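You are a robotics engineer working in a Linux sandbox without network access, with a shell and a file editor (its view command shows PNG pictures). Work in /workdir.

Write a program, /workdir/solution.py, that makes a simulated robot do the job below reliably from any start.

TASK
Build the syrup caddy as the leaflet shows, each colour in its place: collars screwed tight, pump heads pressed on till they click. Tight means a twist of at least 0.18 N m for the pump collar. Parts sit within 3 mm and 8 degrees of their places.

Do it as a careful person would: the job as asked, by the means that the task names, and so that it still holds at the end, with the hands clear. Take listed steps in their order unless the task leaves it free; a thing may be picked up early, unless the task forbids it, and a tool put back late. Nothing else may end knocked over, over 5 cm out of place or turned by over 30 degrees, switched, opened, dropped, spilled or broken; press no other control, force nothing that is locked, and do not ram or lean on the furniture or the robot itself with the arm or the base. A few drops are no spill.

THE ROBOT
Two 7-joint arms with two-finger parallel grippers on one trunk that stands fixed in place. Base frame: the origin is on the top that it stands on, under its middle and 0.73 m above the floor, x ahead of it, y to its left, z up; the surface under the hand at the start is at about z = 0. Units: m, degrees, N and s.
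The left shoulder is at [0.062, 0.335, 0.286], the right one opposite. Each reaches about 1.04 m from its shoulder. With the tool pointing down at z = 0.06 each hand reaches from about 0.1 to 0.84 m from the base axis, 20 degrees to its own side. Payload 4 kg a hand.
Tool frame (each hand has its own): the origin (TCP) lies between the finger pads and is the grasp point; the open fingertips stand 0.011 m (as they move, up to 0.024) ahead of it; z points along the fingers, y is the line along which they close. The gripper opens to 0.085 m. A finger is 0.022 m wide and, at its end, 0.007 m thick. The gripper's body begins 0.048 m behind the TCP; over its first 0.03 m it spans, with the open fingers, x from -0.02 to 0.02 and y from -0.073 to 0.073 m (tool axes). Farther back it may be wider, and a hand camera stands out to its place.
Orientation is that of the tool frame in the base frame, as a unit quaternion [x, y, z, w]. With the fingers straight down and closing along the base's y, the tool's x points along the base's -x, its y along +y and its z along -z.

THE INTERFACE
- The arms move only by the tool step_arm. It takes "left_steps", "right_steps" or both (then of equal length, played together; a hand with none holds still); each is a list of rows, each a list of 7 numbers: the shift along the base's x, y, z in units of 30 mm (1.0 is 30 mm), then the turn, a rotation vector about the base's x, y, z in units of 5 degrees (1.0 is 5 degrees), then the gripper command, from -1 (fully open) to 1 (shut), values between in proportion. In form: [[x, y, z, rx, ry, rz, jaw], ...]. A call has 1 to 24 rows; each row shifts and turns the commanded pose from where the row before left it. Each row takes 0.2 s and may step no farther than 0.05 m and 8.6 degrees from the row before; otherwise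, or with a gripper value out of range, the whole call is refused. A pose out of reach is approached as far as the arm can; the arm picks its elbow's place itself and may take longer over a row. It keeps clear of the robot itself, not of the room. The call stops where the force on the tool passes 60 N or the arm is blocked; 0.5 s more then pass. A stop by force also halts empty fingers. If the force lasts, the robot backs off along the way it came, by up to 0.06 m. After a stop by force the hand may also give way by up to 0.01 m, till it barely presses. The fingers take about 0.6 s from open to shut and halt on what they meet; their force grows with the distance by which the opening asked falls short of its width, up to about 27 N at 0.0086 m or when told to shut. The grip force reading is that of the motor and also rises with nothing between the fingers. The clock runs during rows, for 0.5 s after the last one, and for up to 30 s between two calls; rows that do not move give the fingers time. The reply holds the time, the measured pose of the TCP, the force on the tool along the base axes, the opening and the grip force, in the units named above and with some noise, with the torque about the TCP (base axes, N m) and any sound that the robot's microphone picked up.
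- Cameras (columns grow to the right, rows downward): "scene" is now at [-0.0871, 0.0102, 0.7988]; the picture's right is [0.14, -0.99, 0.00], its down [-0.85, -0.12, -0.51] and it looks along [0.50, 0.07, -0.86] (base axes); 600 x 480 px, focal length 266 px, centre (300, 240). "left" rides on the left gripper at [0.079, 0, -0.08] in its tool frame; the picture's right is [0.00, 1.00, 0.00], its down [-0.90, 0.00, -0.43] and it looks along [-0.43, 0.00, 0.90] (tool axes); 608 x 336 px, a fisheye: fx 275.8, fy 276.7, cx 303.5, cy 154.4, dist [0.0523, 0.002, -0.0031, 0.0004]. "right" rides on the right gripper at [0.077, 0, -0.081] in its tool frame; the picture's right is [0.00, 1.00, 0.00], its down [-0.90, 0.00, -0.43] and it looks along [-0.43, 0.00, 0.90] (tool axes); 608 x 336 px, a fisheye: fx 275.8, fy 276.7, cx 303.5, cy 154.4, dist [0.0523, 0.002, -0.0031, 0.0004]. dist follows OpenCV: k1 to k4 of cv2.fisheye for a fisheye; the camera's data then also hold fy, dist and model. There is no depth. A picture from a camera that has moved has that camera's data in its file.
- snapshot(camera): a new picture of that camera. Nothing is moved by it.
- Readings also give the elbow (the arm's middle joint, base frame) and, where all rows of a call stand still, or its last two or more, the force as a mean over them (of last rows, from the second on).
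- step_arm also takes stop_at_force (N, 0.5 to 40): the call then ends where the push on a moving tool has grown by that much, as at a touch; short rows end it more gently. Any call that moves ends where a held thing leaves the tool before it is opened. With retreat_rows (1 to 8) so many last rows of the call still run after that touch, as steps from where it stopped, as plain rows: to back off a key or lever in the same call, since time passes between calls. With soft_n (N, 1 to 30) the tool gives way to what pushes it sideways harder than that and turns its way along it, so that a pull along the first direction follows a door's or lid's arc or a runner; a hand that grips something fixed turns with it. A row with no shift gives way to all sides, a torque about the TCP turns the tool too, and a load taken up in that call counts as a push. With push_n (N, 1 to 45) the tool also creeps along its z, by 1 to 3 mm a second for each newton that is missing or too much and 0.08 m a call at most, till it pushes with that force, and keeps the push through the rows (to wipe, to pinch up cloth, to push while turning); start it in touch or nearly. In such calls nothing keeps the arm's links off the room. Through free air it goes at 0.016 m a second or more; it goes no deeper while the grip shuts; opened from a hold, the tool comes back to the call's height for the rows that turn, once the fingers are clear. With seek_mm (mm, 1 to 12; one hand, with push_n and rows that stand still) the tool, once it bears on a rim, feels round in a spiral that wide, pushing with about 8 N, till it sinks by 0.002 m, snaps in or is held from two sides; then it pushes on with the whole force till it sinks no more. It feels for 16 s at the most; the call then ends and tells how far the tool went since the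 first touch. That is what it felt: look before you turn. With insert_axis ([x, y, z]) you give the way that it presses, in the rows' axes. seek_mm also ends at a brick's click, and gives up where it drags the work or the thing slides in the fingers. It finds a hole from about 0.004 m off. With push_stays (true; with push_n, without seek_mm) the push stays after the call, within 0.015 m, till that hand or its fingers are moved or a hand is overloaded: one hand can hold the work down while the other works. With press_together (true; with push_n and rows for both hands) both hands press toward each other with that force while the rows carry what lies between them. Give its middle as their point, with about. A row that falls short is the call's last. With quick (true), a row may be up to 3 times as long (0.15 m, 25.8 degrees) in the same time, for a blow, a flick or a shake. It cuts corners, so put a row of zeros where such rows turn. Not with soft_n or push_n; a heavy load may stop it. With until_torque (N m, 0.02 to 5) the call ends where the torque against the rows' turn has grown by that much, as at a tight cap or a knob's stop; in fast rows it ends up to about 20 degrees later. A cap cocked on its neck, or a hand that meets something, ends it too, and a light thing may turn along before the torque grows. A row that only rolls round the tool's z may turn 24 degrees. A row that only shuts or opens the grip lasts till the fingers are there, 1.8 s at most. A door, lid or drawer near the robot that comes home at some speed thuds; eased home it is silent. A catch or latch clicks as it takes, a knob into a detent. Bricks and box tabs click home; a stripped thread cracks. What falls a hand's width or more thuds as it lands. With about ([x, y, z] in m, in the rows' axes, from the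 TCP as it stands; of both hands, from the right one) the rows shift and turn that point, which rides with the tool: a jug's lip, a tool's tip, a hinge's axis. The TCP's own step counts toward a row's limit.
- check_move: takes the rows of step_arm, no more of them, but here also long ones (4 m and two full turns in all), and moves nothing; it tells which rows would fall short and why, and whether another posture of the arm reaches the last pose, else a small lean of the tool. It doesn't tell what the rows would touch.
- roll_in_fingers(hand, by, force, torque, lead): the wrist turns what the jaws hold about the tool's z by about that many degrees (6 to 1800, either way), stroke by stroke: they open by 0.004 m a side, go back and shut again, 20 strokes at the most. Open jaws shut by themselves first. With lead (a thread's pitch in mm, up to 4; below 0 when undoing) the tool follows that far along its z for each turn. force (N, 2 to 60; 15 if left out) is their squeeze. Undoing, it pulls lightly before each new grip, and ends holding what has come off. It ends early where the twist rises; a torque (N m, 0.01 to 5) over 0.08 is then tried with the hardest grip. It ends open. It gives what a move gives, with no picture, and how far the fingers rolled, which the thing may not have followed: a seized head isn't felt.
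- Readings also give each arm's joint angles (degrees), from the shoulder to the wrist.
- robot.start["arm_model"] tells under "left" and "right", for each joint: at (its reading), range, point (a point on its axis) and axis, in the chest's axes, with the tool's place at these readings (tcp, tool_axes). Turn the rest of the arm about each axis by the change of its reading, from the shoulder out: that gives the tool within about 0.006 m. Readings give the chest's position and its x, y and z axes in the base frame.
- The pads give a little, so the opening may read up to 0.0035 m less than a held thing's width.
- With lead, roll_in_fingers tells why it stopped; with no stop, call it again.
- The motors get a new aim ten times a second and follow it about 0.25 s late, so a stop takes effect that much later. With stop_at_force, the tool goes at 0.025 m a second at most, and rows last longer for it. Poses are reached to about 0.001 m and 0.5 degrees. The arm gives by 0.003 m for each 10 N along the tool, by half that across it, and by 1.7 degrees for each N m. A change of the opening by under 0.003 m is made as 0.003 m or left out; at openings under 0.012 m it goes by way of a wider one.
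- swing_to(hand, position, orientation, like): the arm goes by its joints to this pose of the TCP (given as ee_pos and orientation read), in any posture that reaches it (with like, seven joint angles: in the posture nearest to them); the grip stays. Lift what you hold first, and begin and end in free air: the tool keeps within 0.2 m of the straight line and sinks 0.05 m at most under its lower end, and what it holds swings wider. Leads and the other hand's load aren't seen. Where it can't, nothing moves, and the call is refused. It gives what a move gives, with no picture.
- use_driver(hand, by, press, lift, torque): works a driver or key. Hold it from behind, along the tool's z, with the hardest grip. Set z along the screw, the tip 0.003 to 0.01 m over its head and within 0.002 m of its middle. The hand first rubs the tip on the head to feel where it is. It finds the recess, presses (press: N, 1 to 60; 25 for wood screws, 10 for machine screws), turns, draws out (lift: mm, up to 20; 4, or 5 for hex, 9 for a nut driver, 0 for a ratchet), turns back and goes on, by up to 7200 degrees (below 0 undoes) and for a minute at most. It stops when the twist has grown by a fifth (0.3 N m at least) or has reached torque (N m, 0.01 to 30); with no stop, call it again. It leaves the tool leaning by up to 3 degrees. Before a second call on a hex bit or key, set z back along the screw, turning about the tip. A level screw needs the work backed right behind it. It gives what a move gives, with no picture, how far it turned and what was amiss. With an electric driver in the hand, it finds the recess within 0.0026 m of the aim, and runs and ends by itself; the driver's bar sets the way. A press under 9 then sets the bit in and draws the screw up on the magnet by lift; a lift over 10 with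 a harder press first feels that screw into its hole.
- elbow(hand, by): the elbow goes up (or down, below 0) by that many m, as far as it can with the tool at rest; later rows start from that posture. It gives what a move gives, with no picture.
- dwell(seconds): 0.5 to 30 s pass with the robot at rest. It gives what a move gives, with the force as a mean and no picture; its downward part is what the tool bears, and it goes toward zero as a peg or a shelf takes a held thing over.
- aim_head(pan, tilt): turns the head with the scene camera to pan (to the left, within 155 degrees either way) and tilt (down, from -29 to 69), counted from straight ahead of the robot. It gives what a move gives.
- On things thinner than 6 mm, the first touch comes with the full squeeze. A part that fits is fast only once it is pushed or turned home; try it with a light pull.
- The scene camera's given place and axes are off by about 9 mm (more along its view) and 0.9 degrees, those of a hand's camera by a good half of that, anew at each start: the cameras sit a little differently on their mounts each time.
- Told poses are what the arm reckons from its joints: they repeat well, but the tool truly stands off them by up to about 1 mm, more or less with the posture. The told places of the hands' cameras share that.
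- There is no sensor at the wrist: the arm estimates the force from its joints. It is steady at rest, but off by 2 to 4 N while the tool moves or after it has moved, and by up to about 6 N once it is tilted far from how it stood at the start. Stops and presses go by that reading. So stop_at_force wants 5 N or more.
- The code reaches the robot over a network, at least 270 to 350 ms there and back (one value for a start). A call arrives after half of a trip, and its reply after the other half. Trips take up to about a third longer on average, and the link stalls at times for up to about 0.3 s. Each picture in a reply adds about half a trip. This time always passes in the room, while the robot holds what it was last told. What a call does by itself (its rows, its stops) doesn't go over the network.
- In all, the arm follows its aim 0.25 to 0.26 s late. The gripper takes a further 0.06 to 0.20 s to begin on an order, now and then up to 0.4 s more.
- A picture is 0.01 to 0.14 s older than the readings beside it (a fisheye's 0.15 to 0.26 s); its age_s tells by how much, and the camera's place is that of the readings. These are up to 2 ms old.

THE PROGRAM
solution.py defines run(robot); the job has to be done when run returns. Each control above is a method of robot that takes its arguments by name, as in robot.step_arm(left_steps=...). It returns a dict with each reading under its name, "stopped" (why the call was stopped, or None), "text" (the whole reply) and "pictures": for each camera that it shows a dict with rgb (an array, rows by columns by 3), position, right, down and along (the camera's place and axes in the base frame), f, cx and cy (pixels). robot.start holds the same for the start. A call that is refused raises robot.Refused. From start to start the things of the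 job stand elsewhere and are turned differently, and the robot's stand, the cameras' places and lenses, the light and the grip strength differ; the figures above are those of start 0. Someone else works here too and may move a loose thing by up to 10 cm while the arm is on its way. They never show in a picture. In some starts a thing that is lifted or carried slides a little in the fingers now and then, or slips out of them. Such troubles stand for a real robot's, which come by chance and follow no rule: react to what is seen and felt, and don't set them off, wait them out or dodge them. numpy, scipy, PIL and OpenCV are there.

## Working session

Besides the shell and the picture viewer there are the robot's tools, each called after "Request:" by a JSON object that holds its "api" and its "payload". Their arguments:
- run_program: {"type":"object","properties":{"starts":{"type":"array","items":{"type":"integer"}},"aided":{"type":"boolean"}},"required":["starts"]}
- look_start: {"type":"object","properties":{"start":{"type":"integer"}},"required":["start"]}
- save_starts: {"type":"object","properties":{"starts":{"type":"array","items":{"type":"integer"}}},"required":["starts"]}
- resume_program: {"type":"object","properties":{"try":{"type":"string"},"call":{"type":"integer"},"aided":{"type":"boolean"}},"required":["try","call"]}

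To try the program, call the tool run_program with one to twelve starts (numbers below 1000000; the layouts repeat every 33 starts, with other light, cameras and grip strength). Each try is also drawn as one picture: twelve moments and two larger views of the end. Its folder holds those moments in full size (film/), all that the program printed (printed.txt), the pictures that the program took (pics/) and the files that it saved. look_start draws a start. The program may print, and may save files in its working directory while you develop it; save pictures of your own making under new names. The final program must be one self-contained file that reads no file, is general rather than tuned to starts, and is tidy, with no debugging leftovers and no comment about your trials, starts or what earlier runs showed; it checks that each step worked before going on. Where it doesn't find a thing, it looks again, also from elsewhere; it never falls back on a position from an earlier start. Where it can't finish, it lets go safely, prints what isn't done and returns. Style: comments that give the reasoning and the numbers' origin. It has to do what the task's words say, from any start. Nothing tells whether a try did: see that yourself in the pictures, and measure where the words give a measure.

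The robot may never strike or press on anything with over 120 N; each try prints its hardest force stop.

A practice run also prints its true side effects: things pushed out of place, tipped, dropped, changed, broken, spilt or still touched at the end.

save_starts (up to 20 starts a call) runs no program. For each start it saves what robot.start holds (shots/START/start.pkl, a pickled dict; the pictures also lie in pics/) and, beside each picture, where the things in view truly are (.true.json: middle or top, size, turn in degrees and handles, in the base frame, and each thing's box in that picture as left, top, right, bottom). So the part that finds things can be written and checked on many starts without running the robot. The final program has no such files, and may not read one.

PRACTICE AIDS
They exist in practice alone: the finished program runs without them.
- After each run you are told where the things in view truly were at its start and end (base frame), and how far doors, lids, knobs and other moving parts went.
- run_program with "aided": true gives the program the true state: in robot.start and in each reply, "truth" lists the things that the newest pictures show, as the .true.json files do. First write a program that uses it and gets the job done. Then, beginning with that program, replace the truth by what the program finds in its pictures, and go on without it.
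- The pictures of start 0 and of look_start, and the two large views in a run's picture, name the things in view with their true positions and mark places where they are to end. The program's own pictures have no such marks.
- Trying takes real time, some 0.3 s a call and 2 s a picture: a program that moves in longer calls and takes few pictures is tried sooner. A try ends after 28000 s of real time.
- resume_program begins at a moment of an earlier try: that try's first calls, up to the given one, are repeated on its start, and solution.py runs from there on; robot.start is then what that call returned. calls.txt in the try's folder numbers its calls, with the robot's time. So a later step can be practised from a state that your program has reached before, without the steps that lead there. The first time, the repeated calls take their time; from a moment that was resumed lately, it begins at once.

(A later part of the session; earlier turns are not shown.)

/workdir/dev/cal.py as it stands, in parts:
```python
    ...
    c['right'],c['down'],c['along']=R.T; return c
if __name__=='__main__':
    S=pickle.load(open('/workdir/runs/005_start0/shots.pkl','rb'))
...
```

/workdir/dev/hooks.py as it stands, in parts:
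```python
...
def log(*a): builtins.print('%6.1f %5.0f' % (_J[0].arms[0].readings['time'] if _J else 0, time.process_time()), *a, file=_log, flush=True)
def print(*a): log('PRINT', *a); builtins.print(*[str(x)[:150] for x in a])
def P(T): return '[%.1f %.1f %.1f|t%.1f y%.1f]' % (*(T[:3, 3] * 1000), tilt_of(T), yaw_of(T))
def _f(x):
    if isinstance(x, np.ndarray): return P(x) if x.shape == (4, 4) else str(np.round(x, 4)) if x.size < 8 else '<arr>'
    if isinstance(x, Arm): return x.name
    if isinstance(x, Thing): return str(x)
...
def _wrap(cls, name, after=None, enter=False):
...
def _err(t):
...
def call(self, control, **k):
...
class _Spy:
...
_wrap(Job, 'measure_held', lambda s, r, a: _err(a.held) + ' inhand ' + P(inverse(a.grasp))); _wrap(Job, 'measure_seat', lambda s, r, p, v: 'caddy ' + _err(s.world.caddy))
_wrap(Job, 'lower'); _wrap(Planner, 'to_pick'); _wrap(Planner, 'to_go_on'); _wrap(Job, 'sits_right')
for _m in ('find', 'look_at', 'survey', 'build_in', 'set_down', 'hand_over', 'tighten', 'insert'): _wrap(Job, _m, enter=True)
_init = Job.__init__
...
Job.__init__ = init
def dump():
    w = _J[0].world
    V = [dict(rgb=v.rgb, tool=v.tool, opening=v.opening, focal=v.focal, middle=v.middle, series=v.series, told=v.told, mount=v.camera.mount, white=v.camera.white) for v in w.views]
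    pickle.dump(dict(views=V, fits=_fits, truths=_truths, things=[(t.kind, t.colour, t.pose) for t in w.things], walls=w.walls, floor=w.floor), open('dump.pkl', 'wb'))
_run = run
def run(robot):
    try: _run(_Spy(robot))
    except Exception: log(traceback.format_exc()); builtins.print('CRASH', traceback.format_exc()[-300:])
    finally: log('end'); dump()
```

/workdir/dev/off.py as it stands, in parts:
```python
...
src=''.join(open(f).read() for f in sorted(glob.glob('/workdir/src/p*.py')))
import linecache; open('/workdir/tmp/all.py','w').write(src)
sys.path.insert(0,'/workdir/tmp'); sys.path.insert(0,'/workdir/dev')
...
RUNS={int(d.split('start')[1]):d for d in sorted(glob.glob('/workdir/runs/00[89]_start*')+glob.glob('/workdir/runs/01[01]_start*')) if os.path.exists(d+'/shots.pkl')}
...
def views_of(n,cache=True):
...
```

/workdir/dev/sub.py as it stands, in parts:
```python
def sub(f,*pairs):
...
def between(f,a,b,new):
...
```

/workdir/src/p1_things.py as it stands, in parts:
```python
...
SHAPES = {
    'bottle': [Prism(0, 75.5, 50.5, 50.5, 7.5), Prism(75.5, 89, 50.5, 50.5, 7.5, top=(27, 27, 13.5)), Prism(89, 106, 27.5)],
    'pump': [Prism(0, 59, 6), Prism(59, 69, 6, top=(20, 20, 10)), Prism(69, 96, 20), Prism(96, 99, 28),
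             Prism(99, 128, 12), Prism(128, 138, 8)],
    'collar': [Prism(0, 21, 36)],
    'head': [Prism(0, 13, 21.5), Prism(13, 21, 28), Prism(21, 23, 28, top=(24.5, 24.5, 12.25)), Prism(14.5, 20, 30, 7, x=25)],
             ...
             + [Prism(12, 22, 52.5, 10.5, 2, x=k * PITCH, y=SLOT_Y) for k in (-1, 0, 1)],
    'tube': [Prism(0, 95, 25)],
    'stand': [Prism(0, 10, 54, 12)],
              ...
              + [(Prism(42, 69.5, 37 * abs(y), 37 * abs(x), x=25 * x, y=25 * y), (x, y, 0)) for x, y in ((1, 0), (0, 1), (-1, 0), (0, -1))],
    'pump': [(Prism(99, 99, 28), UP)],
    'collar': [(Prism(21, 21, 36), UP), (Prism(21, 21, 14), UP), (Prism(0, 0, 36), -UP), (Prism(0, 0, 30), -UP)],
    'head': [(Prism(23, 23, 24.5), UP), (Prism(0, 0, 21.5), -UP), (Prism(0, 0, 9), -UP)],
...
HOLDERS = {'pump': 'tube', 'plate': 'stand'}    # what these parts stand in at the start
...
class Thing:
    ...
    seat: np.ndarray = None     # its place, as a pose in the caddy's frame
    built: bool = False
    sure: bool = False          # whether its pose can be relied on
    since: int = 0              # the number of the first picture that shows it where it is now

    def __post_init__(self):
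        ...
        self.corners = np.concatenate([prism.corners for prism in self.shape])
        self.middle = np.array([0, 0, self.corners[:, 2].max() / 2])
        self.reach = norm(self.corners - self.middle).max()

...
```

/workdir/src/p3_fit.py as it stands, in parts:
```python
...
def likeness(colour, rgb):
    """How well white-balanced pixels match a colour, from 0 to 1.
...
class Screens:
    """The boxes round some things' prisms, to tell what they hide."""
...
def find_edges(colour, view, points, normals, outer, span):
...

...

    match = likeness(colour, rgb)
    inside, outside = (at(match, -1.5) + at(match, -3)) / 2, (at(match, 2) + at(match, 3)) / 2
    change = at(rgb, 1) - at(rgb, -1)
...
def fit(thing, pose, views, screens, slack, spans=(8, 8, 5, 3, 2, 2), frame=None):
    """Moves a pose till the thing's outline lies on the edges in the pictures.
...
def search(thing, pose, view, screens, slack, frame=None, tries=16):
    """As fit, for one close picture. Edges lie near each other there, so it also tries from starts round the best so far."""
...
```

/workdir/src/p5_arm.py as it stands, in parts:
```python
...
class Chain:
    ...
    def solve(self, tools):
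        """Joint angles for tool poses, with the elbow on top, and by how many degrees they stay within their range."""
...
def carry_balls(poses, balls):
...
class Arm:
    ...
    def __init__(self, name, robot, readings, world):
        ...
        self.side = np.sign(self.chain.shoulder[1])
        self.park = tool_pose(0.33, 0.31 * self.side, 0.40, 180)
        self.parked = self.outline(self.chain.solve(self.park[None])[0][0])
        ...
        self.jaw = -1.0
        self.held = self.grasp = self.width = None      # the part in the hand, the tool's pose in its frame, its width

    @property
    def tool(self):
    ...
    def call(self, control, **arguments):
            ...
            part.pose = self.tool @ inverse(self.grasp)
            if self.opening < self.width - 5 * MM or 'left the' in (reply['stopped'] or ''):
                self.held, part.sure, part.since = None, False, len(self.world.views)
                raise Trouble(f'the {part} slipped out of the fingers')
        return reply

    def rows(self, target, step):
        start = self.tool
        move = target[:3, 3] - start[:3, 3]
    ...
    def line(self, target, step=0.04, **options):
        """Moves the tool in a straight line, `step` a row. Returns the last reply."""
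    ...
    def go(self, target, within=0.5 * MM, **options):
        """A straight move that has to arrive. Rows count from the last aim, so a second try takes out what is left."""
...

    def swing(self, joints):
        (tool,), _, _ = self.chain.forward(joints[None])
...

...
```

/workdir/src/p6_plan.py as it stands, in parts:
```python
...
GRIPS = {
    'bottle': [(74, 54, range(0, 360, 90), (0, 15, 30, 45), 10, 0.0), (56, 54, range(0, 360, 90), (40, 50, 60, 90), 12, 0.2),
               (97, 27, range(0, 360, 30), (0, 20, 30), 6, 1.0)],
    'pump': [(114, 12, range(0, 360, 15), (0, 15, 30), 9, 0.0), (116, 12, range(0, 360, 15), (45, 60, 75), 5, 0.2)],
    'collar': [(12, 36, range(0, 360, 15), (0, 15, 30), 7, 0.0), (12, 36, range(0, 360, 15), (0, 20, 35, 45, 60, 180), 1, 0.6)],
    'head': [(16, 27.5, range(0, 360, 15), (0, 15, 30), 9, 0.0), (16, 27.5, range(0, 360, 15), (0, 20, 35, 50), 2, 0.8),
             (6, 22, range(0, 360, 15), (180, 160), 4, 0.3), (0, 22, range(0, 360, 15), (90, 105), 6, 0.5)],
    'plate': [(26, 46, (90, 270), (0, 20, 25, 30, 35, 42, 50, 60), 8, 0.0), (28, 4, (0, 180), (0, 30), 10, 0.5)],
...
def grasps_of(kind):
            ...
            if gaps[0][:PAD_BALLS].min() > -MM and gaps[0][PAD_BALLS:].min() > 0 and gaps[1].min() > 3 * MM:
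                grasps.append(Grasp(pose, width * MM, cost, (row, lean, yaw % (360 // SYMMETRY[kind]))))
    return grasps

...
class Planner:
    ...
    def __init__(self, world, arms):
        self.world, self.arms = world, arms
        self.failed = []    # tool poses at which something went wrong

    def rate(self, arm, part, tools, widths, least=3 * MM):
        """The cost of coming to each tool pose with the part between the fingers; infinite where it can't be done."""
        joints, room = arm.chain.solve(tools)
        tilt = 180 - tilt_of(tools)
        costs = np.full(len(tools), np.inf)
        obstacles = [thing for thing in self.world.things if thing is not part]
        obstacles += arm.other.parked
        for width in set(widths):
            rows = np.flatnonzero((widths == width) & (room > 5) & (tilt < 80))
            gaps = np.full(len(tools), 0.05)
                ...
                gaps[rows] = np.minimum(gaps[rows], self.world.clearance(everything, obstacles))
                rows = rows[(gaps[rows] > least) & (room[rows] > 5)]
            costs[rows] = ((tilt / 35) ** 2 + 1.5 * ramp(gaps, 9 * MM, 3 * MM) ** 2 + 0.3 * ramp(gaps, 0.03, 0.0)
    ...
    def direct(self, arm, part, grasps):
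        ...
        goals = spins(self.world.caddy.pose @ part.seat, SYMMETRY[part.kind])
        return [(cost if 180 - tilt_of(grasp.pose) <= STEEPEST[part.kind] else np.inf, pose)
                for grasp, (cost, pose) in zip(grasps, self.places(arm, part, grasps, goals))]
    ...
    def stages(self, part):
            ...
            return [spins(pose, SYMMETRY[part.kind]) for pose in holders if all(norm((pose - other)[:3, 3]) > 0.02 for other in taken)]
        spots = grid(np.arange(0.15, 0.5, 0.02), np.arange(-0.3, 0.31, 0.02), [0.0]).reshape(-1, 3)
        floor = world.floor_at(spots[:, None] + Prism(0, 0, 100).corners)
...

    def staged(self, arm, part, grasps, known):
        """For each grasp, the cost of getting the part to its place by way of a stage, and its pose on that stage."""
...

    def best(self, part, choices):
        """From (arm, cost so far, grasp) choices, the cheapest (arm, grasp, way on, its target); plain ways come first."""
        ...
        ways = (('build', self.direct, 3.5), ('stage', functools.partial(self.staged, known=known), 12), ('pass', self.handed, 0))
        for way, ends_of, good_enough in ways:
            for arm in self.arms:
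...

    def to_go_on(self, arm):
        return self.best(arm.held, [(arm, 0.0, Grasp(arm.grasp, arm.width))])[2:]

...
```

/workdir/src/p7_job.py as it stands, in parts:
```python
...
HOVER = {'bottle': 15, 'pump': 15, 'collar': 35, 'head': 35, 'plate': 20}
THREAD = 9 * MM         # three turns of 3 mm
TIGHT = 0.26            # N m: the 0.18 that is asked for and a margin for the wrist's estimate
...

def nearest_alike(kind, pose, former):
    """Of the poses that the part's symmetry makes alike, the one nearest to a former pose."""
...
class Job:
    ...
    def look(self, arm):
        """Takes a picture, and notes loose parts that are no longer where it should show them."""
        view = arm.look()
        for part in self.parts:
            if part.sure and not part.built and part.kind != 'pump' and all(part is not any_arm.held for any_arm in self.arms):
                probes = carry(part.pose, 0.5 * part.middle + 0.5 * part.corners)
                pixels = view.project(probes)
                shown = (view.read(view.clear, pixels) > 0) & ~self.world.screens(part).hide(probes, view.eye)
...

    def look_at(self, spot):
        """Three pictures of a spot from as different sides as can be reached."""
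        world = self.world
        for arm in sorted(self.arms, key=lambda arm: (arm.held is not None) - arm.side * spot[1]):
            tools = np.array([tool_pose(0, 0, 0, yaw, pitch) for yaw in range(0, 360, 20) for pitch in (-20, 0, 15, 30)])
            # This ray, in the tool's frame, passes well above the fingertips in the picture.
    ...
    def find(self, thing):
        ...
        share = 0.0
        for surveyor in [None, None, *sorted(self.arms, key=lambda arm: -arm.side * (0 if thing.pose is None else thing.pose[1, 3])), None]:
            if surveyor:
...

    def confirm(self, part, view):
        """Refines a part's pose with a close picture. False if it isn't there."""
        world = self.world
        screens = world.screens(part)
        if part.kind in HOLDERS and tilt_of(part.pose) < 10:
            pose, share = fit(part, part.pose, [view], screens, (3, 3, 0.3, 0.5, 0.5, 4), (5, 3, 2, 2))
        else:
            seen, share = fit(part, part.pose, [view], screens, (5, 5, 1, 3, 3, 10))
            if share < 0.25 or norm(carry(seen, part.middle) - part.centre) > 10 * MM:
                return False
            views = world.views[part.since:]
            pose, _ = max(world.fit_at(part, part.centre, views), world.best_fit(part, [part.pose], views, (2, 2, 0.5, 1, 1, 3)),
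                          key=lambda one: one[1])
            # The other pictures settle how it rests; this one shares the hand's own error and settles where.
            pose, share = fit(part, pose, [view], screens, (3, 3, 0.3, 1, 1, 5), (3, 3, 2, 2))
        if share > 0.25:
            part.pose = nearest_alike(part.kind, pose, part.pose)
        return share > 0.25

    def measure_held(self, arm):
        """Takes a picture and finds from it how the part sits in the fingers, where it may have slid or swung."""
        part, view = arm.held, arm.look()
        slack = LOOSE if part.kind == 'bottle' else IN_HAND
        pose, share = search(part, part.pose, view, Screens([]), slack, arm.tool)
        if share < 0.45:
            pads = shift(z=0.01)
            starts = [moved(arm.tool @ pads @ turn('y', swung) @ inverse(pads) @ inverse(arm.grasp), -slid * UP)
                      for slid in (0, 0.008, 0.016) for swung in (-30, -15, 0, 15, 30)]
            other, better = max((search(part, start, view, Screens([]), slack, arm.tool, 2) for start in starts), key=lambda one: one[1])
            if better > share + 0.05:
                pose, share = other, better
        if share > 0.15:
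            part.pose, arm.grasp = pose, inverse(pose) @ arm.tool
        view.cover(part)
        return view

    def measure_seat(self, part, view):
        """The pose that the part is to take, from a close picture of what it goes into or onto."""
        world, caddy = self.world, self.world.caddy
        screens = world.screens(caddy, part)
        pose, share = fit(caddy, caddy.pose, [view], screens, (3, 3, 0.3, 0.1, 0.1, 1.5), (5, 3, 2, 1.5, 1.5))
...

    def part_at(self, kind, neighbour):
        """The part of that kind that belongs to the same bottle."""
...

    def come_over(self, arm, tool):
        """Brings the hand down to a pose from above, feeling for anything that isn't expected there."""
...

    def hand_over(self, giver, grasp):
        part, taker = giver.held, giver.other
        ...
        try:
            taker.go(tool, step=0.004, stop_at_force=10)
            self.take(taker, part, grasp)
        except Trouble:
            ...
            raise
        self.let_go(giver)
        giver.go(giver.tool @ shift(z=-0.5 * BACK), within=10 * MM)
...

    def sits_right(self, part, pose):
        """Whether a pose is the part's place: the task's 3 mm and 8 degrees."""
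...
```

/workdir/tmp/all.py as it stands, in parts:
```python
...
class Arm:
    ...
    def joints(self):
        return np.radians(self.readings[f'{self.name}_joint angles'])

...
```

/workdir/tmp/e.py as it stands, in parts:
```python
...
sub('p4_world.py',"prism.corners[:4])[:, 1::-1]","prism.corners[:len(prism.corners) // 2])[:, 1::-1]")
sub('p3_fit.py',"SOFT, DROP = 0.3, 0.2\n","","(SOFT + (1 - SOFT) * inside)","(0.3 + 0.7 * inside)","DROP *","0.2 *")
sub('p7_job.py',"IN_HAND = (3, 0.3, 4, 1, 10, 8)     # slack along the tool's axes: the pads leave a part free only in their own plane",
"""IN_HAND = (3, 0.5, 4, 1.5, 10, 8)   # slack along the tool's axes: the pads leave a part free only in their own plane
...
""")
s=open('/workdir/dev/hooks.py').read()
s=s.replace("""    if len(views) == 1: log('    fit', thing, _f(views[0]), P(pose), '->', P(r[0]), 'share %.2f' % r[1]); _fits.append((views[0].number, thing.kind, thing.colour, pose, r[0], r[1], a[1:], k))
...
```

```bash
cd /workdir; cp -r src tmp/src_v1; python3 - <<'E'
import sys; sys.path.insert(0,'dev')
from sub import *
# things
sub('p1_things.py',
"""    'tube': [Prism(0, 95, 25)],""",
"""    'stem': [Prism(104, 128, 12), Prism(128, 138, 8)],      # what shows of a pump above its collar
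    'tube': [Prism(0, 92, 25)],""",
"""    'pump': [(Prism(99, 99, 28), UP)],""",
"""    'pump': [(Prism(99, 99, 28), UP)],
    'stem': [(Prism(138, 138, 8), UP)],""",
"self.middle = np.array([0, 0, self.corners[:, 2].max() / 2])","self.middle = UP * (self.corners[:, 2].min() + self.corners[:, 2].max()) / 2")
sub('p3_fit.py',"    match = likeness(colour, rgb)\n","    match = likeness('grey' if colour == 'white' else colour, rgb)      # white is grey in the shade\n")
# arm
sub('p5_arm.py',
"self.park = tool_pose(0.33, 0.31 * self.side, 0.40, 180)","self.park = tool_pose(0.35, 0.31 * self.side, 0.66, 180, -35)      # so high that the other arm can work under it",
"""        self.held = self.grasp = self.width = None      # the part in the hand, the tool's pose in its frame, its width
""","""        self.held = self.grasp = self.width = None      # the part in the hand, the tool's pose in its frame, its width
        self.mishaps = 0                                # how often something went wrong with this grasp
""",
"""            if self.opening < self.width - 5 * MM or 'left the' in (reply['stopped'] or ''):
""","""            if self.opening < 0.15 * self.width or 'left the' in (reply['stopped'] or ''):
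""",
"""                raise Trouble(f'the {part} slipped out of the fingers')
""","""                raise Trouble(f'the {part} slipped out of the fingers')
            if self.opening < self.width - 5 * MM:
                self.width = self.opening
                raise Trouble(f'the {part} slid to a narrower place in the fingers')
""",
"""    def swing(self, joints):""","""    def feel_in(self, force):
        \"\"\"Feels in a spiral for the hole that the held part has missed, and pushes it in.\"\"\"
        return self.call('step_arm', **{f'{self.name}_steps': [[0, 0, 0, 0, 0, 0, self.jaw]] * 2},
                         push_n=force, seek_mm=4, insert_axis=[0, 0, -1])

    def swing(self, joints):""")
# planner
sub('p6_plan.py',
"""    'bottle': [(74, 54, range(0, 360, 90), (0, 15, 30, 45), 10, 0.0), (56, 54, range(0, 360, 90), (40, 50, 60, 90), 12, 0.2),
               (97, 27, range(0, 360, 30), (0, 20, 30), 6, 1.0)],""",
"""    'bottle': [(74, 54, range(0, 360, 90), (0, 10, 20, 30, 45), 23, 0.0), (74, 54, range(0, 360, 90), (0, 10, 20, 30, 45), 10, 1.0),
               (56, 54, range(0, 360, 90), (40, 50, 60, 90), 14, 0.2), (97, 27.5, range(0, 360, 15), (0, 10, 20, 30), 5, 1.5)],""",
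"""    'head': [(16, 27.5, range(0, 360, 15), (0, 15, 30), 9, 0.0), (16, 27.5, range(0, 360, 15), (0, 20, 35, 50), 2, 0.8),
             (6, 22, range(0, 360, 15), (180, 160), 4, 0.3), (0, 22, range(0, 360, 15), (90, 105), 6, 0.5)],""",
"""    'head': [(17, 28, range(0, 360, 15), (0, 15, 30), 11, 0.0), (17, 28, range(0, 360, 15), (0, 20, 35, 50), 3, 0.8),
             (6, 21.5, range(0, 360, 15), (180, 160), 4, 0.3), (0, 21.5, range(0, 360, 15), (90, 105), 6, 0.5)],""",
"""                grasps.append(Grasp(pose, width * MM, cost, (row, lean, yaw % (360 // SYMMETRY[kind]))))""",
"""                hidden = 0.6 * np.sin(np.radians(yaw)) ** 2 * (kind == 'head')     # a spout aside hides behind a finger
                grasps.append(Grasp(pose, width * MM, cost + hidden, (row, lean, yaw % (360 // SYMMETRY[kind]))))""",
"""        self.failed = []    # tool poses at which something went wrong

    def rate(self, arm, part, tools, widths, least=3 * MM):
        \"\"\"The cost of coming to each tool pose with the part between the fingers; infinite where it can't be done.\"\"\"
""","""        self.failed = []    # tool poses at which something went wrong

    def rate(self, arm, part, tools, widths, measured=False):
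        \"\"\"The cost of coming to each tool pose with the part between the fingers; infinite where it can't be done.

        Plans keep 3 mm and 6 degrees in reserve, most of which may be used up once the part has been measured.
        \"\"\"
        least, least_room = (0.5 * MM, 2) if measured or arm.held is part else (3 * MM, 6)
""",
"(room > 5) & (tilt < 80))","(room > least_room) & (tilt < 80))",
"(room[rows] > 5)]","(room[rows] > least_room)]",
"""        return [(cost if 180 - tilt_of(grasp.pose) <= STEEPEST[part.kind] else np.inf, pose)""",
"""        steepest = STEEPEST[part.kind] + 5 * (arm.held is part)
        return [(cost if 180 - tilt_of(grasp.pose) <= steepest else np.inf, pose)""")
between('p6_plan.py',"        spots = grid(np.arange(0.15","    def staged(",
'''        return [spins(shift(*spot), 12) for spot in self.free_spots(part)]

    def free_spots(self, part):
        """A few level spots on the top that are far from everything else."""
        spots = grid(np.arange(0.15, 0.5, 0.02), np.arange(-0.3, 0.31, 0.02), [0.0]).reshape(-1, 3)
        floor = self.world.floor_at(spots[:, None] + Prism(0, 0, 100).corners)
        space = np.min([thing.distance(spots + 0.02 * UP) for thing in self.world.things if thing is not part], 0)
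        worth = np.where((np.ptp(floor, axis=1) == 0) & (space > 0.05), space.clip(None, 0.08) * 3 - norm(spots - (0.25, 0, 0)), -9)
        chosen = []
        while len(chosen) < 4 and worth.max() > -9:
            best = worth.argmax()
            chosen.append(spots[best] + floor[best, 0] * UP)
            worth[norm(spots - spots[best]) < 0.07] = -9
        return chosen

    def to_be_rid(self, arm):
        """A tool pose for leaving the held part on a free spot in any way: the one from which it falls least."""
        part, load = arm.held, arm.load()
        turned = np.array([tool_pose(0, 0, 0, yaw, pitch) for yaw in range(0, 360, 30) for pitch in range(-60, 61, 15)])
        balls, corners = carry_balls(turned, load), carry(turned @ inverse(arm.grasp), part.corners)
        heights = 4 * MM - (balls[..., 2] - balls[..., 3]).min(1)
        falls = heights + corners[..., 2].mean(1)
        tools = np.concatenate([moved(turned, spot + np.outer(heights, UP)) for spot in self.free_spots(part)] or [turned])
        costs = self.rate(arm, part, tools, np.full(len(tools), arm.width)) + np.resize(falls, len(tools)) / (5 * MM)
        if costs.min() == np.inf:
            raise Trouble(f'there is no place to leave the {part}')
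        return tools[costs.argmin()]

''')
sub('p6_plan.py',
"""    def best(self, part, choices):""","""    def best(self, part, choices, afresh=False):""",
"""        for way, ends_of, good_enough in ways:""","""        for way, ends_of, good_enough in ways[1:2] if afresh else ways:""",
"""    def to_go_on(self, arm):
        return self.best(arm.held, [(arm, 0.0, Grasp(arm.grasp, arm.width))])[2:]""",
"""    def to_go_on(self, arm, afresh=False):
        \"\"\"The way on with the held part and its target; `afresh` asks for a stage, to get a new grasp.\"\"\"
        return self.best(arm.held, [(arm, 0.0, Grasp(arm.grasp, arm.width))], afresh)[2:]""")

# job
between('p7_job.py',"THREAD = 9 * MM","def nearest_alike",
'''# The push that it gets (N), and how far above its place it may stop (mm): its own weight then takes it home.
PUSH = {'bottle': 15, 'pump': 8, 'collar': 8, 'head': 20, 'plate': 8}
SHORT = {'bottle': 15, 'pump': 15, 'collar': 4, 'head': 6, 'plate': 3.5}
THREAD = 9 * MM         # three turns of 3 mm
TIGHT = 0.28            # N m: the 0.18 that is asked for and a margin for the wrist's estimate

# Slack of a held part along the tool's axes. One picture tells depth and lean poorly, and the grasp tells them well.
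AS_GRASPED = (1.5, 1, 0.7, 1, 1.5, 4)
SLID = (3, 0.7, 4, 1.5, 10, 8)      # the pads leave a part free in their own plane,
ROCKED = (3, 1.5, 4, 4, 8, 6)       # and a bottle can also rock on its round shoulder


''')
sub('p7_job.py',
"""        view = arm.look()
        for part in self.parts:
            if part.sure and not part.built and part.kind != 'pump' and all(part is not any_arm.held for any_arm in self.arms):""",
"""        view = arm.look()
        if arm.held is not None:
            view.cover(arm.held)
        for part in self.parts:
            if part.sure and not part.built and part.kind != 'pump' and not self.holder_of(part):""",
"""        for arm in sorted(self.arms, key=lambda arm: (arm.held is not None) - arm.side * spot[1]):
""","""        for arm in self.lookers(spot[1]):
""",
"""    def look_at(self, spot):""","""    def holder_of(self, part):
        return next((arm for arm in self.arms if arm.held is part), None)

    def lookers(self, y):
        \"\"\"The arms to look with, the nearer first. An arm with a load looks itself rather than wait high up.\"\"\"
        return [arm for arm in self.arms if arm.held is not None] or sorted(self.arms, key=lambda arm: -arm.side * y)

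    def look_at(self, spot):""",
"*sorted(self.arms, key=lambda arm: -arm.side * (0 if thing.pose is None else thing.pose[1, 3])), None]","*self.lookers(0 if thing.pose is None else thing.pose[1, 3]), None]")
between('p7_job.py',"    def confirm(self","    def part_at(",
'''    def confirm(self, part, view):
        """Refines a part's pose with a close picture. False if it isn't there."""
        world = self.world
        screens = world.screens(part)
        if part.kind in HOLDERS and tilt_of(part.pose) < 10:
            pose, share = fit(part, part.pose, [view], screens, (3, 3, 0.3, 0.5, 0.5, 4), (5, 3, 2, 2))
        else:
            seen, share = fit(part, part.pose, [view], screens, (5, 5, 1, 3, 3, 10))
            if share < 0.2 or norm(carry(seen, part.middle) - part.centre) > 10 * MM:
                return False
            views = world.views[part.since:]
            pose, _ = max(world.fit_at(part, part.centre, views), world.best_fit(part, [part.pose], views, (2, 2, 0.5, 1, 1, 3)),
                          key=lambda one: one[1])
            # The other pictures settle how it rests; this one shares the hand's own error and settles where.
            pose, share = fit(part, pose, [view], screens, (3, 3, 0.3, 1, 1, 5), (3, 3, 2, 2))
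        if share > 0.2:
            part.pose = nearest_alike(part.kind, pose, part.pose)
        return share > 0.2

    def measure_held(self, arm):
        """Takes a picture and finds from it how the part sits in the fingers, where it may have slid or swung."""
        part, view = arm.held, arm.look()
        pose, share = fit(part, part.pose, [view], Screens([]), AS_GRASPED, (8, 5, 3, 2, 2), arm.tool)
        slack = ROCKED if part.kind == 'bottle' else SLID
        other, better = search(part, part.pose, view, Screens([]), slack, arm.tool)
        if better < 0.5:
            pads = shift(z=0.01)
            starts = [moved(arm.tool @ pads @ turn('y', swung) @ inverse(pads) @ inverse(arm.grasp), -slid * UP)
                      for slid in (0, 0.008, 0.016) for swung in (-30, -16, -8, 0, 8, 16, 30)]
            other, better = max([(other, better)] + [search(part, start, view, Screens([]), slack, arm.tool, 2) for start in starts],
                                key=lambda one: one[1])
        if better > share + 0.12:       # the free fit gains up to 0.1 even on a part that hasn't moved
            pose, share = other, better
        if share > 0.15:
            part.pose, arm.grasp = pose, inverse(pose) @ arm.tool
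        view.cover(part)
        return view

    def measure_seat(self, part, view):
        """The pose that the part is to take, from a close picture of what it goes into or onto."""
        world, caddy = self.world, self.world.caddy
        screens = world.screens(caddy, part)
        pose, share = fit(caddy, caddy.pose, [view], screens, (3, 3, 0.3, 0.1, 0.1, 1.5), (5, 3, 2, 1.5, 1.5))
        if share < 0.3 or norm((pose - caddy.pose)[:3, 3]) > 6 * MM:
            self.lose(caddy)
            raise Trouble("the caddy isn't where it was")
        self.place(caddy, pose)
        goal = caddy.pose @ part.seat
        # A bottle has a millimetre of play in its socket, and a pump as much in the neck: follow them upward.
        for kind in {'pump': ['bottle'], 'collar': ['bottle', 'pump'], 'head': ['collar', 'pump']}.get(part.kind, ()):
            below = self.part_at(kind, part)
            shown = Thing('stem', 'white') if kind == 'pump' else below
            start = moved(caddy.pose @ below.seat, (goal - caddy.pose @ part.seat)[:3, 3])
            pose, share = fit(shown, start, [view], world.screens(below, part), (1, 1, 0.3, 0.5, 0.5, 1), (3, 3, 2, 2))
            if share > 0.25:
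                goal[:2, 3] = carry(pose, shown.corners[-1, 2] * UP)[:2]
        return goal

''')
between('p7_job.py',"    def come_over(self","    def hand_over(",
'''    def fly_to(self, arm, tool):
        """Brings the hand to free air above a pose."""
        arm.other.rest()
        if norm((tool - arm.tool)[:2, 3]) > 0.01 or apart(tool, arm.tool)[1] > 10:
            arm.rise()
            arm.travel(arm.raised(tool))

    def come_over(self, arm, tool):
        """Brings the hand down to a pose from above, feeling for anything that isn't expected there."""
        self.fly_to(arm, tool)
        arm.go(tool, within=3 * MM, step=0.006, stop_at_force=12)

    def pick(self, part):
        for _ in range(6):
            self.find_missing()
            arm, grasp, _, _ = self.planner.to_pick(part)
            planned = part.pose
            arm.grip(grasp.width + GAP)
            # Someone may have moved things meanwhile: look before going down among them, and again from near by.
            self.fly_to(arm, planned @ grasp.pose @ shift(z=-BACK))
            self.look(arm)
            if not all(other.sure for other in self.parts):
                continue
            self.come_over(arm, planned @ grasp.pose @ shift(z=-BACK))
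            view = self.look(arm)
            if not self.confirm(part, view):
                part.sure, part.since = False, view.number
                self.planner.failed.append(planned @ grasp.pose)
                continue
            part.sure, tool = True, part.pose @ grasp.pose
            if apart(part.pose, planned)[1] > 12 or not all(other.sure for other in self.parts) \\
                    or self.planner.rate(arm, part, tool[None], np.array([grasp.width]), measured=True)[0] == np.inf:
                continue
            for holder in self.world.things:
                if holder.kind == HOLDERS.get(part.kind) and norm((holder.pose - part.pose)[:3, 3]) < 0.01:
                    holder.pose = part.pose
            self.planner.failed.append(tool)
            self.lose(part)
            arm.go(tool @ shift(z=-BACK), within=1.5 * MM)
            self.take(arm, part, grasp, tool)
            self.planner.failed.pop()
            arm.go(arm.raised(arm.tool), within=10 * MM, step=0.02)
            self.measure_held(arm)
            return arm
        raise Trouble(f"the {part} doesn't keep still for a grasp")

    def take(self, arm, part, grasp, tool):
        """Goes in along the fingers and shuts them. If that doesn't work, it comes out the same way."""
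        start = arm.tool
        try:
            arm.go(tool, within=MM, step=0.004, stop_at_force=9)
            arm.grip(0)
            # The pads give by up to 3.5 mm, and a bottle is 4 mm narrower below its shoulder.
            if not -(8 if part.kind == 'bottle' else 4) * MM < arm.opening - grasp.width < 3 * MM:
                raise Trouble(f"the fingers didn't close on the {part} as they should")
        except Trouble:
            arm.grip(grasp.width + GAP)
            arm.go(start, within=10 * MM, step=0.015)
            raise
        # The pads have centred the part; along them it is still where it was seen.
        off = carry(inverse(tool), arm.tool[:3, 3]) * (1, 0, 1)
        arm.held, arm.grasp, arm.width, arm.mishaps, part.sure = part, grasp.pose @ shift(*off), arm.opening, 0, True

    def let_go(self, arm):
        part, arm.held = arm.held, None
        self.lose(part)
        arm.grip(max(arm.width, 6 * MM) + GAP)
        arm.go(arm.tool @ shift(z=-BACK), within=5 * MM, step=0.015)
        part.sure = True

    def lower(self, arm, pose, depth, force):
        """Lowers the held part over the last `depth` to a pose, or till it touches."""
        tool = pose @ arm.grasp
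        arm.go(moved(tool, (depth + 6 * MM) * UP), within=MM, step=0.006, stop_at_force=12)
        arm.line(moved(tool, -3 * MM * UP), step=0.0025, stop_at_force=force)

    def insert(self, arm, pose, building):
        """Puts the held part into or onto its counterpart and lets go. After a miss it feels round, then looks again."""
        part = arm.held
        depth, short = DEPTH[part.kind] * MM, SHORT[part.kind] * MM
        rest = THREAD * UP * (part.kind == 'collar')
        for _ in range(2):
            self.come_over(arm, moved(pose @ arm.grasp, rest + (depth + HOVER[part.kind] * MM) * UP))
            view = self.measure_held(arm)
            if building:
                pose = nearest_alike(part.kind, self.measure_seat(part, view), pose)
            aim = moved(pose, rest)
            self.lower(arm, aim, depth, 6 if part.kind == 'head' else PUSH[part.kind])
            if part.kind == 'head' or (part.pose - aim)[2, 3] > short:
                part.snapped = 'snap' in str(arm.feel_in(PUSH[part.kind]).get('heard'))
            if part.snapped or (part.pose - aim)[2, 3] < short:
                self.let_go(arm)
                part.pose = aim
                return
            arm.go(moved(aim @ arm.grasp, (depth + 8 * MM) * UP), within=10 * MM, step=0.006)
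        arm.mishaps += 1
        raise Trouble(f"the {part} doesn't go in")

    def press_head(self, arm, head):
        """Presses a head that sits loose on its stem with the shut fingertips, which can't slide as a grip does."""
        tools = spins(head.pose, 24) @ tool_pose(0, 0, 0.023 + 0.024)       # the head's height and the fingertips' reach
        tool = tools[self.planner.rate(arm, head, moved(tools, 0.01 * UP), np.zeros(len(tools))).argmin()]
        arm.grip(0)
        self.come_over(arm, moved(tool, 0.02 * UP))
        reply = arm.line(moved(tool, -0.014 * UP), step=0.002, stop_at_force=34)
        head.snapped = 'snap' in str(reply.get('heard'))
        # The snap may have gone unheard; but a head that bears this push at its place is on.
        head.snapped |= bool(reply['stopped']) and (arm.tool - tool)[2, 3] < 2.5 * MM
        arm.go(moved(tool, BACK * UP), within=5 * MM, step=0.015)
        if not head.snapped:
            raise Trouble(f"the {head} doesn't snap on")

    def tighten(self, arm, collar):
        """Rolls the collar down its thread till the wrist feels the twist."""
        tools = spins(collar.pose, 24) @ grasps_of('collar')[0].pose
        joints, room = arm.chain.solve(tools)
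        tool = tools[np.argmin(np.abs(joints[:, 6]) + 9 * (room < 5))]      # each stroke turns the wrist by 120 degrees
        arm.grip(36 * MM + GAP)
        self.come_over(arm, tool @ shift(z=-BACK))
        view = self.look(arm)
        pose, share = fit(collar, collar.pose, [view], self.world.screens(collar), (2, 2, 1, 1, 1, 1), (5, 3, 2, 2))
        if share < 0.2:
            collar.sure = False
            raise Trouble("the collar isn't on its neck")
        tool[:2, 3] = pose[:2, 3]
        arm.go(tool @ shift(z=-BACK), within=MM)
        arm.go(tool, within=MM, step=0.004, stop_at_force=9)
        rolled = 0.0
        while rolled < 2200 and not collar.snapped:
            reply = arm.call('roll_in_fingers', hand=arm.name, by=1200, force=20, torque=TIGHT, lead=3)
            rolled, collar.snapped = rolled + max(reply['fingers rolled'], 100), 'torque' in (reply['stopped'] or '')
        self.lose(collar)
        arm.go(arm.tool @ shift(z=-BACK), within=5 * MM, step=0.015)
        if not collar.snapped:
            raise Trouble("the collar doesn't get tight")
        collar.pose, collar.sure = self.world.caddy.pose @ collar.seat, True

    def set_down(self, arm, pose):
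        part = arm.held
        if part.kind in HOLDERS:
            self.insert(arm, pose, False)
        else:
            self.come_over(arm, moved(pose @ arm.grasp, 0.03 * UP))
            self.measure_held(arm)
            self.lower(arm, pose, 4 * MM, 6)
            if (part.pose - pose)[2, 3] > 8 * MM:
                raise Trouble(f'something is in the way of the {part}')
            self.let_go(arm)
            part.pose = pose
        self.look(arm)

    def get_rid(self, arm):
        """Frees the hand: on a stage if that can be done, else by laying the part down however it is held."""
        part = arm.held
        try:
            arm.rise()
            self.measure_held(arm)
            self.set_down(arm, self.planner.to_go_on(arm, afresh=True)[1])
        except Trouble:
            if arm.held is not None:
                tool = self.planner.to_be_rid(arm)
                self.come_over(arm, moved(tool, 0.04 * UP))
                arm.line(moved(tool, -0.01 * UP), step=0.0025, stop_at_force=7)
                self.let_go(arm)
                part.sure = False

''')
between('p7_job.py',"        try:\n            taker.go(tool","        self.let_go(giver)","        self.take(taker, part, grasp, tool)\n")
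between('p7_job.py',"    def sits_right(",None,
'''    def is_at_place(self, part, high=0.0):
        """Whether the part is at its place or up to `high` above it: the task's 3 mm and 8 degrees."""
        goal = self.world.caddy.pose @ part.seat
        goal = moved(goal, np.clip((part.pose - goal)[2, 3], 0, high) * UP)
        distance, angle = apart(nearest_alike(part.kind, part.pose, goal), goal)
        return distance < 3 * MM and angle < 8 and not self.holder_of(part)

    def bring(self, part):
        """Takes the part and gets it to its place, if need be by way of a stage or of the other hand."""
        for _ in range(5):
            arm = self.holder_of(part) or self.pick(part)
            self.find_missing()
            way, target = self.planner.to_go_on(arm)
            if way == 'build':
                self.insert(arm, target, True)
                return arm
            (self.set_down if way == 'stage' else self.hand_over)(arm, target)
        raise Trouble(f"the {part} doesn't get to its place")

    def check(self, part, view):
        """Measures a part that has been let go at its place."""
        self.measure_seat(part, view)
        shown = Thing('pump', 'white', shape=part.shape[3:]) if part.kind == 'pump' else part
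        pose, share = fit(shown, part.pose, [view], self.world.screens(part), (2, 2, 1, 2, 2, 6), (5, 3, 2, 2))
        if share > 0.2:
            part.pose = pose
        if share < 0.2 or not self.is_at_place(part, 0.0 if part.snapped else LOOSE.get(part.kind, 0.0)):
            part.sure = False
            raise Trouble(f"the {part} doesn't seem to sit right")

    def build_in(self, part):
        """Goes on from wherever the part is now."""
        self.find_missing()
        arm = self.lookers(self.world.caddy.pose[1, 3])[0]
        if not self.is_at_place(part, LOOSE.get(part.kind, 0.0)):
            arm = self.bring(part)
            self.check(part, self.look(arm))
        if part.kind in LOOSE and not part.snapped:
            (self.tighten if part.kind == 'collar' else self.press_head)(arm, part)
            self.check(part, self.look(arm))
        part.built = True

    def build(self):
        self.learn_room()
        for part in self.parts:
            for _ in range(8):
                try:
                    for arm in self.arms:
                        if arm.held is not None and arm.mishaps > 1:
                            self.get_rid(arm)
                    self.build_in(part)
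                    break
                except Trouble as trouble:
                    print(f'Trying again: {trouble}.')
                    for arm in self.arms:
                        arm.mishaps += 1
            else:
                raise Trouble(f"the {part} couldn't be built in")

    def clear_hands(self):
        for arm in sorted(self.arms, key=lambda arm: arm.held is None):
            try:
                if arm.held is not None:
                    self.get_rid(arm)
                arm.rest()
            except Trouble as trouble:
                print(f'While clearing the hands: {trouble}.')


def run(robot):
    job = Job(robot)
    try:
        job.build()
        print('The caddy is built.')
    except Trouble as trouble:
        print(f'Stopped: {trouble}. Not done:', ', '.join(str(part) for part in job.parts if not part.built) or 'anything')
    job.clear_hands()
''')
sub('p7_job.py',"TIGHT = 0.28 ","LOOSE = {'collar': THREAD, 'head': 6 * MM}      # how much higher these sit till they are made fast\nTIGHT = 0.28 ")
sub('p1_things.py',"    built: bool = False\n","    built: bool = False\n    fast: bool = False          # screwed tight or snapped on\n")
s=open('src/p7_job.py').read().replace('.snapped','.fast'); open('src/p7_job.py','w').write(s)
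E
python3 - <<'E'
s=open('/workdir/dev/hooks.py').read()
s=s.replace("_wrap(Job, 'lower'); ","_wrap(Job, 'lower', lambda s, r, a, p, *_: 'high %.1f' % ((a.held.pose - p)[2, 3] * 1000)); _wrap(Arm, 'feel_in', lambda s, r, *_: ''); ").replace("_wrap(Job, 'sits_right')","_wrap(Job, 'check', lambda s, r, p, v: _err(p))")
s=s.replace("'tighten', 'insert')","'tighten', 'insert', 'press_head', 'get_rid')")
s=s.replace("    if isinstance(x, Arm)","    if isinstance(x, dict): return ' | '.join(l for l in x.get('text', '').split('\\n') if not l.startswith(('left_', 'right_', 'time', 'chest', 'head pan')))[:330]\n    if isinstance(x, Arm)")
s=s.replace("def dump():","""_cks = []
def _state(j):
    w = j.world
    T = [(t.kind, t.colour, t.pose, None if t.kind in SHAPES else [p.__dict__ for p in t.shape], t.seat, t.built, t.fast, t.sure, t.since, j.parts.index(t) if t in j.parts else -1) for t in w.things]
    return dict(call=_n[0], time=j.arms[0].readings['time'], things=T, walls=w.walls, order=w.order, n=len(w.views), jaws=[a.jaw for a in j.arms],
                readings={k: v for k, v in j.arms[0].readings.items() if k not in ('pictures', 'truth')})
_bi = Job.build_in
def build_in(self, part):
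    if all(a.held is None for a in self.arms): _cks.append(_state(self)); log('CK', len(_cks) - 1, 'call', _n[0])
    return _bi(self, part)
Job.build_in = build_in
def restore(j, D, k):
    c = D['cks'][k]; w = j.world; w.things[:] = []; parts = {}
    for kind, colour, pose, shape, seat, built, fast, sure, since, i in c['things']:
        if shape:
            prisms = [Prism.__new__(Prism) for _ in shape]
            for p, d in zip(prisms, shape): p.__dict__ = d
        t = Thing(kind, colour, pose, prisms if shape else None, seat, built, fast, sure, since); w.things.append(t)
        if i >= 0: parts[i] = t
        if kind in ('caddy', 'leaflet'): setattr(w, kind, t)
    j.parts = [parts[i] for i in sorted(parts)]; w.walls, w.order, w.floor, w.bumps = c['walls'], c['order'], D['floor'], D['bumps']
    j.arms[0].readings.update(c['readings']); _n[0] = c['call']
    for a, jaw, d in zip(j.arms, c['jaws'], (D['views'][0], D['views'][len(SURVEY)])): a.jaw, a.camera.mount, a.camera.white = jaw, d['mount'], d['white']
    for i, d in enumerate(D['views'][:c['n']]):
        v = View.__new__(View); v.__dict__.update({k: d[k] for k in ('rgb', 'tool', 'opening', 'focal', 'middle', 'series', 'told')}, number=i, _clear=None, _masks={})
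        v.camera = j.arms[not np.array_equal(d['mount'], j.arms[0].camera.mount)].camera; w.views.append(v); _truths.append(D['truths'][i])
RESUME = None
def dump():""")
s=s.replace("floor=w.floor),","floor=w.floor, bumps=w.bumps, cks=_cks),")
s=s.replace("    try: _run(_Spy(robot))\n","""    spy = _Spy(robot)
    if RESUME:
        D = pickle.load(open('/workdir/runs/%s/dump.pkl' % RESUME[0], 'rb')); spy.start = D['cks'][RESUME[1]]['readings']
        Job.learn_room = lambda j: restore(j, D, RESUME[1])
    try: _run(spy)
""")
open('/workdir/dev/hooks.py','w').write(s)
E
grep -n "for part in self.parts:$" src/p7_job.py | tail -1; sh dev/mk.sh
```

```text
466:        for part in self.parts:
1880 solution.py
```

```bash
cd /workdir; cat > dev/plan.py <<'E'
"""offline planner test: python3 dev/plan.py layouts..."""
import sys; sys.path.insert(0,'/workdir/dev')
from off import *
def job_of(n):
    class R: start=pickle.load(open(f'/workdir/shots/{n%33}/start.pkl','rb'))
    j=Job(R()); w=j.world; f=f'/workdir/tmp/w{n}.pkl'
    if not os.path.exists(f):
        if n in RUNS: V,sp=views_of(n)
        else:
            V=load(sorted(os.path.basename(os.path.dirname(d)) for d in glob.glob(f'/workdir/runs/*_start{n}/dump.pkl'))[-1])['V'][:18]
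            for v in V: v.camera.mount=shift()
            sp=np.concatenate([calibrate(V[:9]),calibrate(V[9:])])
        w.views=V; it=iter([sp,sp[:0]]); old=M.calibrate; M.calibrate=lambda v:next(it); j.survey=lambda a:None; j.find_missing=lambda:None
        j.learn_room(); M.calibrate=old
        pickle.dump(dict(things=[(t.kind,t.colour,t.pose,None if t.kind in SHAPES else t.shape,t.seat,j.parts.index(t) if t in j.parts else -1) for t in w.things],walls=w.walls,floor=w.floor,bumps=w.bumps),open(f,'wb'))
    D=pickle.load(open(f,'rb')); w.walls,w.floor,w.bumps=D['walls'],D['floor'],D['bumps']; w.things[:]=[]; P={}
    for k,c,p,s,seat,i in D['things']:
        t=Thing(k,c,p,s,seat,sure=True); w.things.append(t)
        if i>=0: P[i]=t
        if k=='caddy': w.caddy=t
    j.parts=[P[i] for i in sorted(P)]
    for a in j.arms: a.readings[a.name+'_joint angles']=np.degrees(a.chain.solve(a.park[None])[0][0])
    return j
def play(j,part,out):
    pl=j.planner
    for _ in range(3):
        arm,g,way,target=pl.to_pick(part)
        c=pl.rate(arm,part,(part.pose@g.pose)[None],np.array([g.width]))[0]
        out.append('%s%d/%d(%.1f)'%(arm.name[0],g.style[0],(g.style[1]+180)%360-180,c))
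        if way=='pass':
            arm.grasp=g.pose; pl.meeting(arm,target); arm,g=arm.other,target; arm.held,arm.grasp,arm.width=part,g.pose,g.width; part.pose=shift(.36,0,.36)
            out.append('PASS')
            try: way,target=pl.to_go_on(arm)
            finally: arm.held=None
        c=pl.rate(arm,part,(target@g.pose)[None],np.array([g.width]))[0]
        part.pose=target; out.append(('>%.1f' if way=='build' else 'S%.1f,')%c)
        if way=='build': return
    out.append('LOOP')
if __name__=='__main__':
  for n in map(int,sys.argv[1:]):
    j=job_of(n); line=[]; t0=time.time()
    for part in j.parts:
        out=[]
        try: play(j,part,out)
        except Trouble as e: out.append('FAIL%s'%(part.pose[:3,3]*1000).round()); part.pose=j.world.caddy.pose@part.seat
        s=''.join(out)
        if part.kind=='plate' and '-p' in os.environ.get('O','') or any(k in s for k in('FAIL','PASS','S','LOOP')) or max(map(float,__import__('re').findall(r'\d+\.\d',s)))>2.5: line.append(part.colour[0]+part.kind[:2]+':'+s)
    print(n,' '.join(line),'%.0fs'%(time.time()-t0),flush=True)
E
export OMP_NUM_THREADS=1; time (python3 dev/plan.py 0 1 2 3 4 5 6 8 11 > tmp/o1 2>&1 & python3 dev/plan.py 12 13 15 20 24 27 29 30 > tmp/o2 2>&1; wait); cat tmp/o1 tmp/o2 | cut -c1-330
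```

```text
0  19s
1 mbo:l2/-90(0.3)PASS>0.2 gbo:r2/90(0.3)PASS>0.2 mpl:FAIL[ 456. -387.    9.] gpl:FAIL[ 283. -380.    9.] 19s
2 mpl:FAIL[ 479. -370.    9.] gpl:FAIL[ 306. -382.    9.] 28s
3  20s
4 lhe:l2/160(0.7)PASS>0.3 mpl:FAIL[ 429. -376.    9.] gpl:FAIL[ 253. -374.    9.] 21s
5 gpl:r0/20(1.5)S1.5,l0/25(2.4)>1.5 24s
6 gbo:FAIL[457. 391.  26.] gpl:r0/20(1.5)S1.5,l0/25(2.3)>1.6 25s
8 gpl:l0/0(0.5)S0.5,l0/25(1.9)>1.5 30s
11 lbo:FAIL[246. 468.  25.] mbo:FAIL[482. 418.  30.] gbo:l2/50(1.8)S2.3,r0/0(0.1)>0.2 mhe:l1/20(3.0)>0.6 29s
Traceback (most recent call last):
  File "/workdir/dev/plan.py", line 41, in <module>
    j=job_of(n); line=[]; t0=time.time()
  File "/workdir/dev/plan.py", line 6, in job_of
    j=Job(R()); w=j.world; f=f'/workdir/tmp/w{n}.pkl'
      ^^^
NameError: name 'Job' is not defined
real	6m31.945s
user	6m31.240s
sys	0m3.276s
```

```bash
cd /workdir; python3 - <<'E'
s=open('/workdir/dev/off.py').read()
s=s.replace("import linecache; open('/workdir/tmp/all.py','w').write(src)","open('/workdir/tmp/all%d.tmp'%os.getpid(),'w').write(src); os.replace('/workdir/tmp/all%d.tmp'%os.getpid(),'/workdir/tmp/all.py')")
open('/workdir/dev/off.py','w').write(s)
E
cat >> dev/plan.py <<'E'
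def why(j,arm,part,tool,width):
    w=j.world; out=[]; shut,opened=hand_balls(width),hand_balls(width+GAP)
    below=(part.corners[:,2].max() if part.kind in('bottle','pump') else .03)
    for back,up,balls in [(0,0,opened),(1,0,opened),(1,1,opened),(0,.4,shut),(0,1,shut)]:
        p=(tool@shift(z=-back*BACK))[None]; lift=(w.skyline(part)+(0.02 if back else below-.01)-p[:,2,3]).clip(0); p=moved(p,np.outer(up*lift,UP))
        q,room=arm.chain.solve(p); B=np.concatenate([carry_balls(p,balls),arm.chain.balls(q)[1]],1)
        g=[(w.clearance(B,[])[0],'room')]+[(w.clearance(B,[t])[0]+1e-6,t.kind) for t in w.things+arm.other.parked if t is not part]
        out.append('%s r%.0f %s%.0f'%(np.degrees(q[0]).round().astype(int).tolist() if (back,up) in((0,0),(1,1)) else '',room[0],min(g)[1],min(g)[0]*1000))
    return ' |'.join(out).replace(', ',',')
E
cat > tmp/a.py <<'E'
import sys; sys.path.insert(0,'/workdir/dev')
from plan import *
j=job_of(2)
for p in j.parts[:12]: p.pose=j.world.caddy.pose@p.seat
for p in j.parts[13:]:
  for arm in j.arms:
    for g in grasps_of('plate'):
        T=j.world.caddy.pose@p.seat@g.pose
        if g.style[0]==0 and g.style[1] in(25,35,50) and T[0,2]>0: print(p,arm.name,g.style,why(j,arm,p,T,g.width))
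p=j.parts[13]
for arm in j.arms:
    for g in grasps_of('plate'):
        if g.style[0]==0 and g.style[1] in(25,): print('pick',p,arm.name,g.style,why(j,arm,p,p.pose@g.pose,g.width))
E
export OMP_NUM_THREADS=1; (python3 dev/plan.py 12 13 15 20 24 27 29 30 > tmp/o2 2>&1 &) ; python3 tmp/a.py
```

```text
mango plate left (0, 25, 90) [69,39,0,114,55,29,61] r20 head9 | r25 head40 |[72,20,0,106,31,51,89] r39 room50 | r27 bottle24 | r41 head37
mango plate left (0, 35, 90) [76,42,0,117,74,35,36] r27 caddy9 | r27 robot49 |[80,21,0,110,46,52,70] r35 room50 | r29 bottle25 | r36 head37
mango plate left (0, 50, 90) [85,50,0,119,86,50,14] r26 caddy8 | r25 robot-15 |[91,26,0,115,62,60,46] r30 robot-12 | r26 robot19 | r30 robot22
mango plate right (0, 25, 90) [63,34,0,131,83,22,37] r14 head9 | r14 head40 |[66,9,0,121,34,45,91] r24 room50 | r17 bottle24 | r25 head37
mango plate right (0, 35, 90) [71,38,0,135,100,33,11] r10 caddy9 | r9 bottle50 |[77,10,0,127,50,47,67] r18 room50 | r12 bottle25 | r19 head37
mango plate right (0, 50, 90) [83,50,0,138,103,51,-9] r7 caddy8 | r7 robot-12 |[91,17,0,133,66,57,37] r12 robot-4 | r7 robot24 | r12 robot30
ginger plate left (0, 25, 90) [73,45,0,97,42,37,73] r29 head9 | r34 head40 |[75,30,0,89,29,58,90] r49 room50 | r36 bottle24 | r49 head37
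ginger plate left (0, 35, 90) [78,48,0,100,59,41,52] r32 caddy9 | r37 robot46 |[82,30,0,94,42,58,74] r50 robot47 | r38 bottle25 | r48 head37
ginger plate left (0, 50, 90) [86,54,0,102,74,53,31] r43 caddy8 | r43 robot-4 |[91,35,0,98,58,64,54] r47 robot-5 | r43 robot23 | r47 robot23
ginger plate right (0, 25, 90) [53,31,0,145,-60,-23,-172] r0 head9 | r0 head40 |[57,-1,0,132,34,40,98] r13 room50 | r4 bottle24 | r14 head37
ginger plate right (0, 35, 90) [63,39,0,150,-53,-40,167] r-5 caddy9 | r-6 bottle50 |[71,-1,0,139,53,43,69] r6 room50 | r-2 bottle25 | r7 head37
ginger plate right (0, 50, 90) [80,56,0,154,-60,-61,146] r-9 caddy8 | r-10 robot-3 |[91,8,0,147,69,55,31] r-2 room50 | r-9 bottle28 | r-2 head37
pick mango plate left (0, 25, 90) [51,77,0,13,-18,106,-51] r-90 stand9 | r-90 room50 |[40,227,0,88,-38,-115,-5] r-90 room-356 | r-90 room50 | r-90 room50
pick mango plate left (0, 25, 90) [68,84,0,6,24,84,104] r-90 stand9 | r-90 room50 |[70,79,0,-11,24,104,111] r-90 room50 | r-90 room50 | r-90 room50
pick mango plate right (0, 25, 90) [-3,52,0,83,4,70,6] r47 stand9 | r38 room50 |[-3,41,0,68,3,96,8] r21 room50 | r38 room50 | r24 room50
pick mango plate right (0, 25, 90) [-11,33,0,137,26,-16,170] r5 stand9 | r1 room50 |[-12,4,0,127,-17,26,-149] r17 room50 | r-2 room50 | r17 room50
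```

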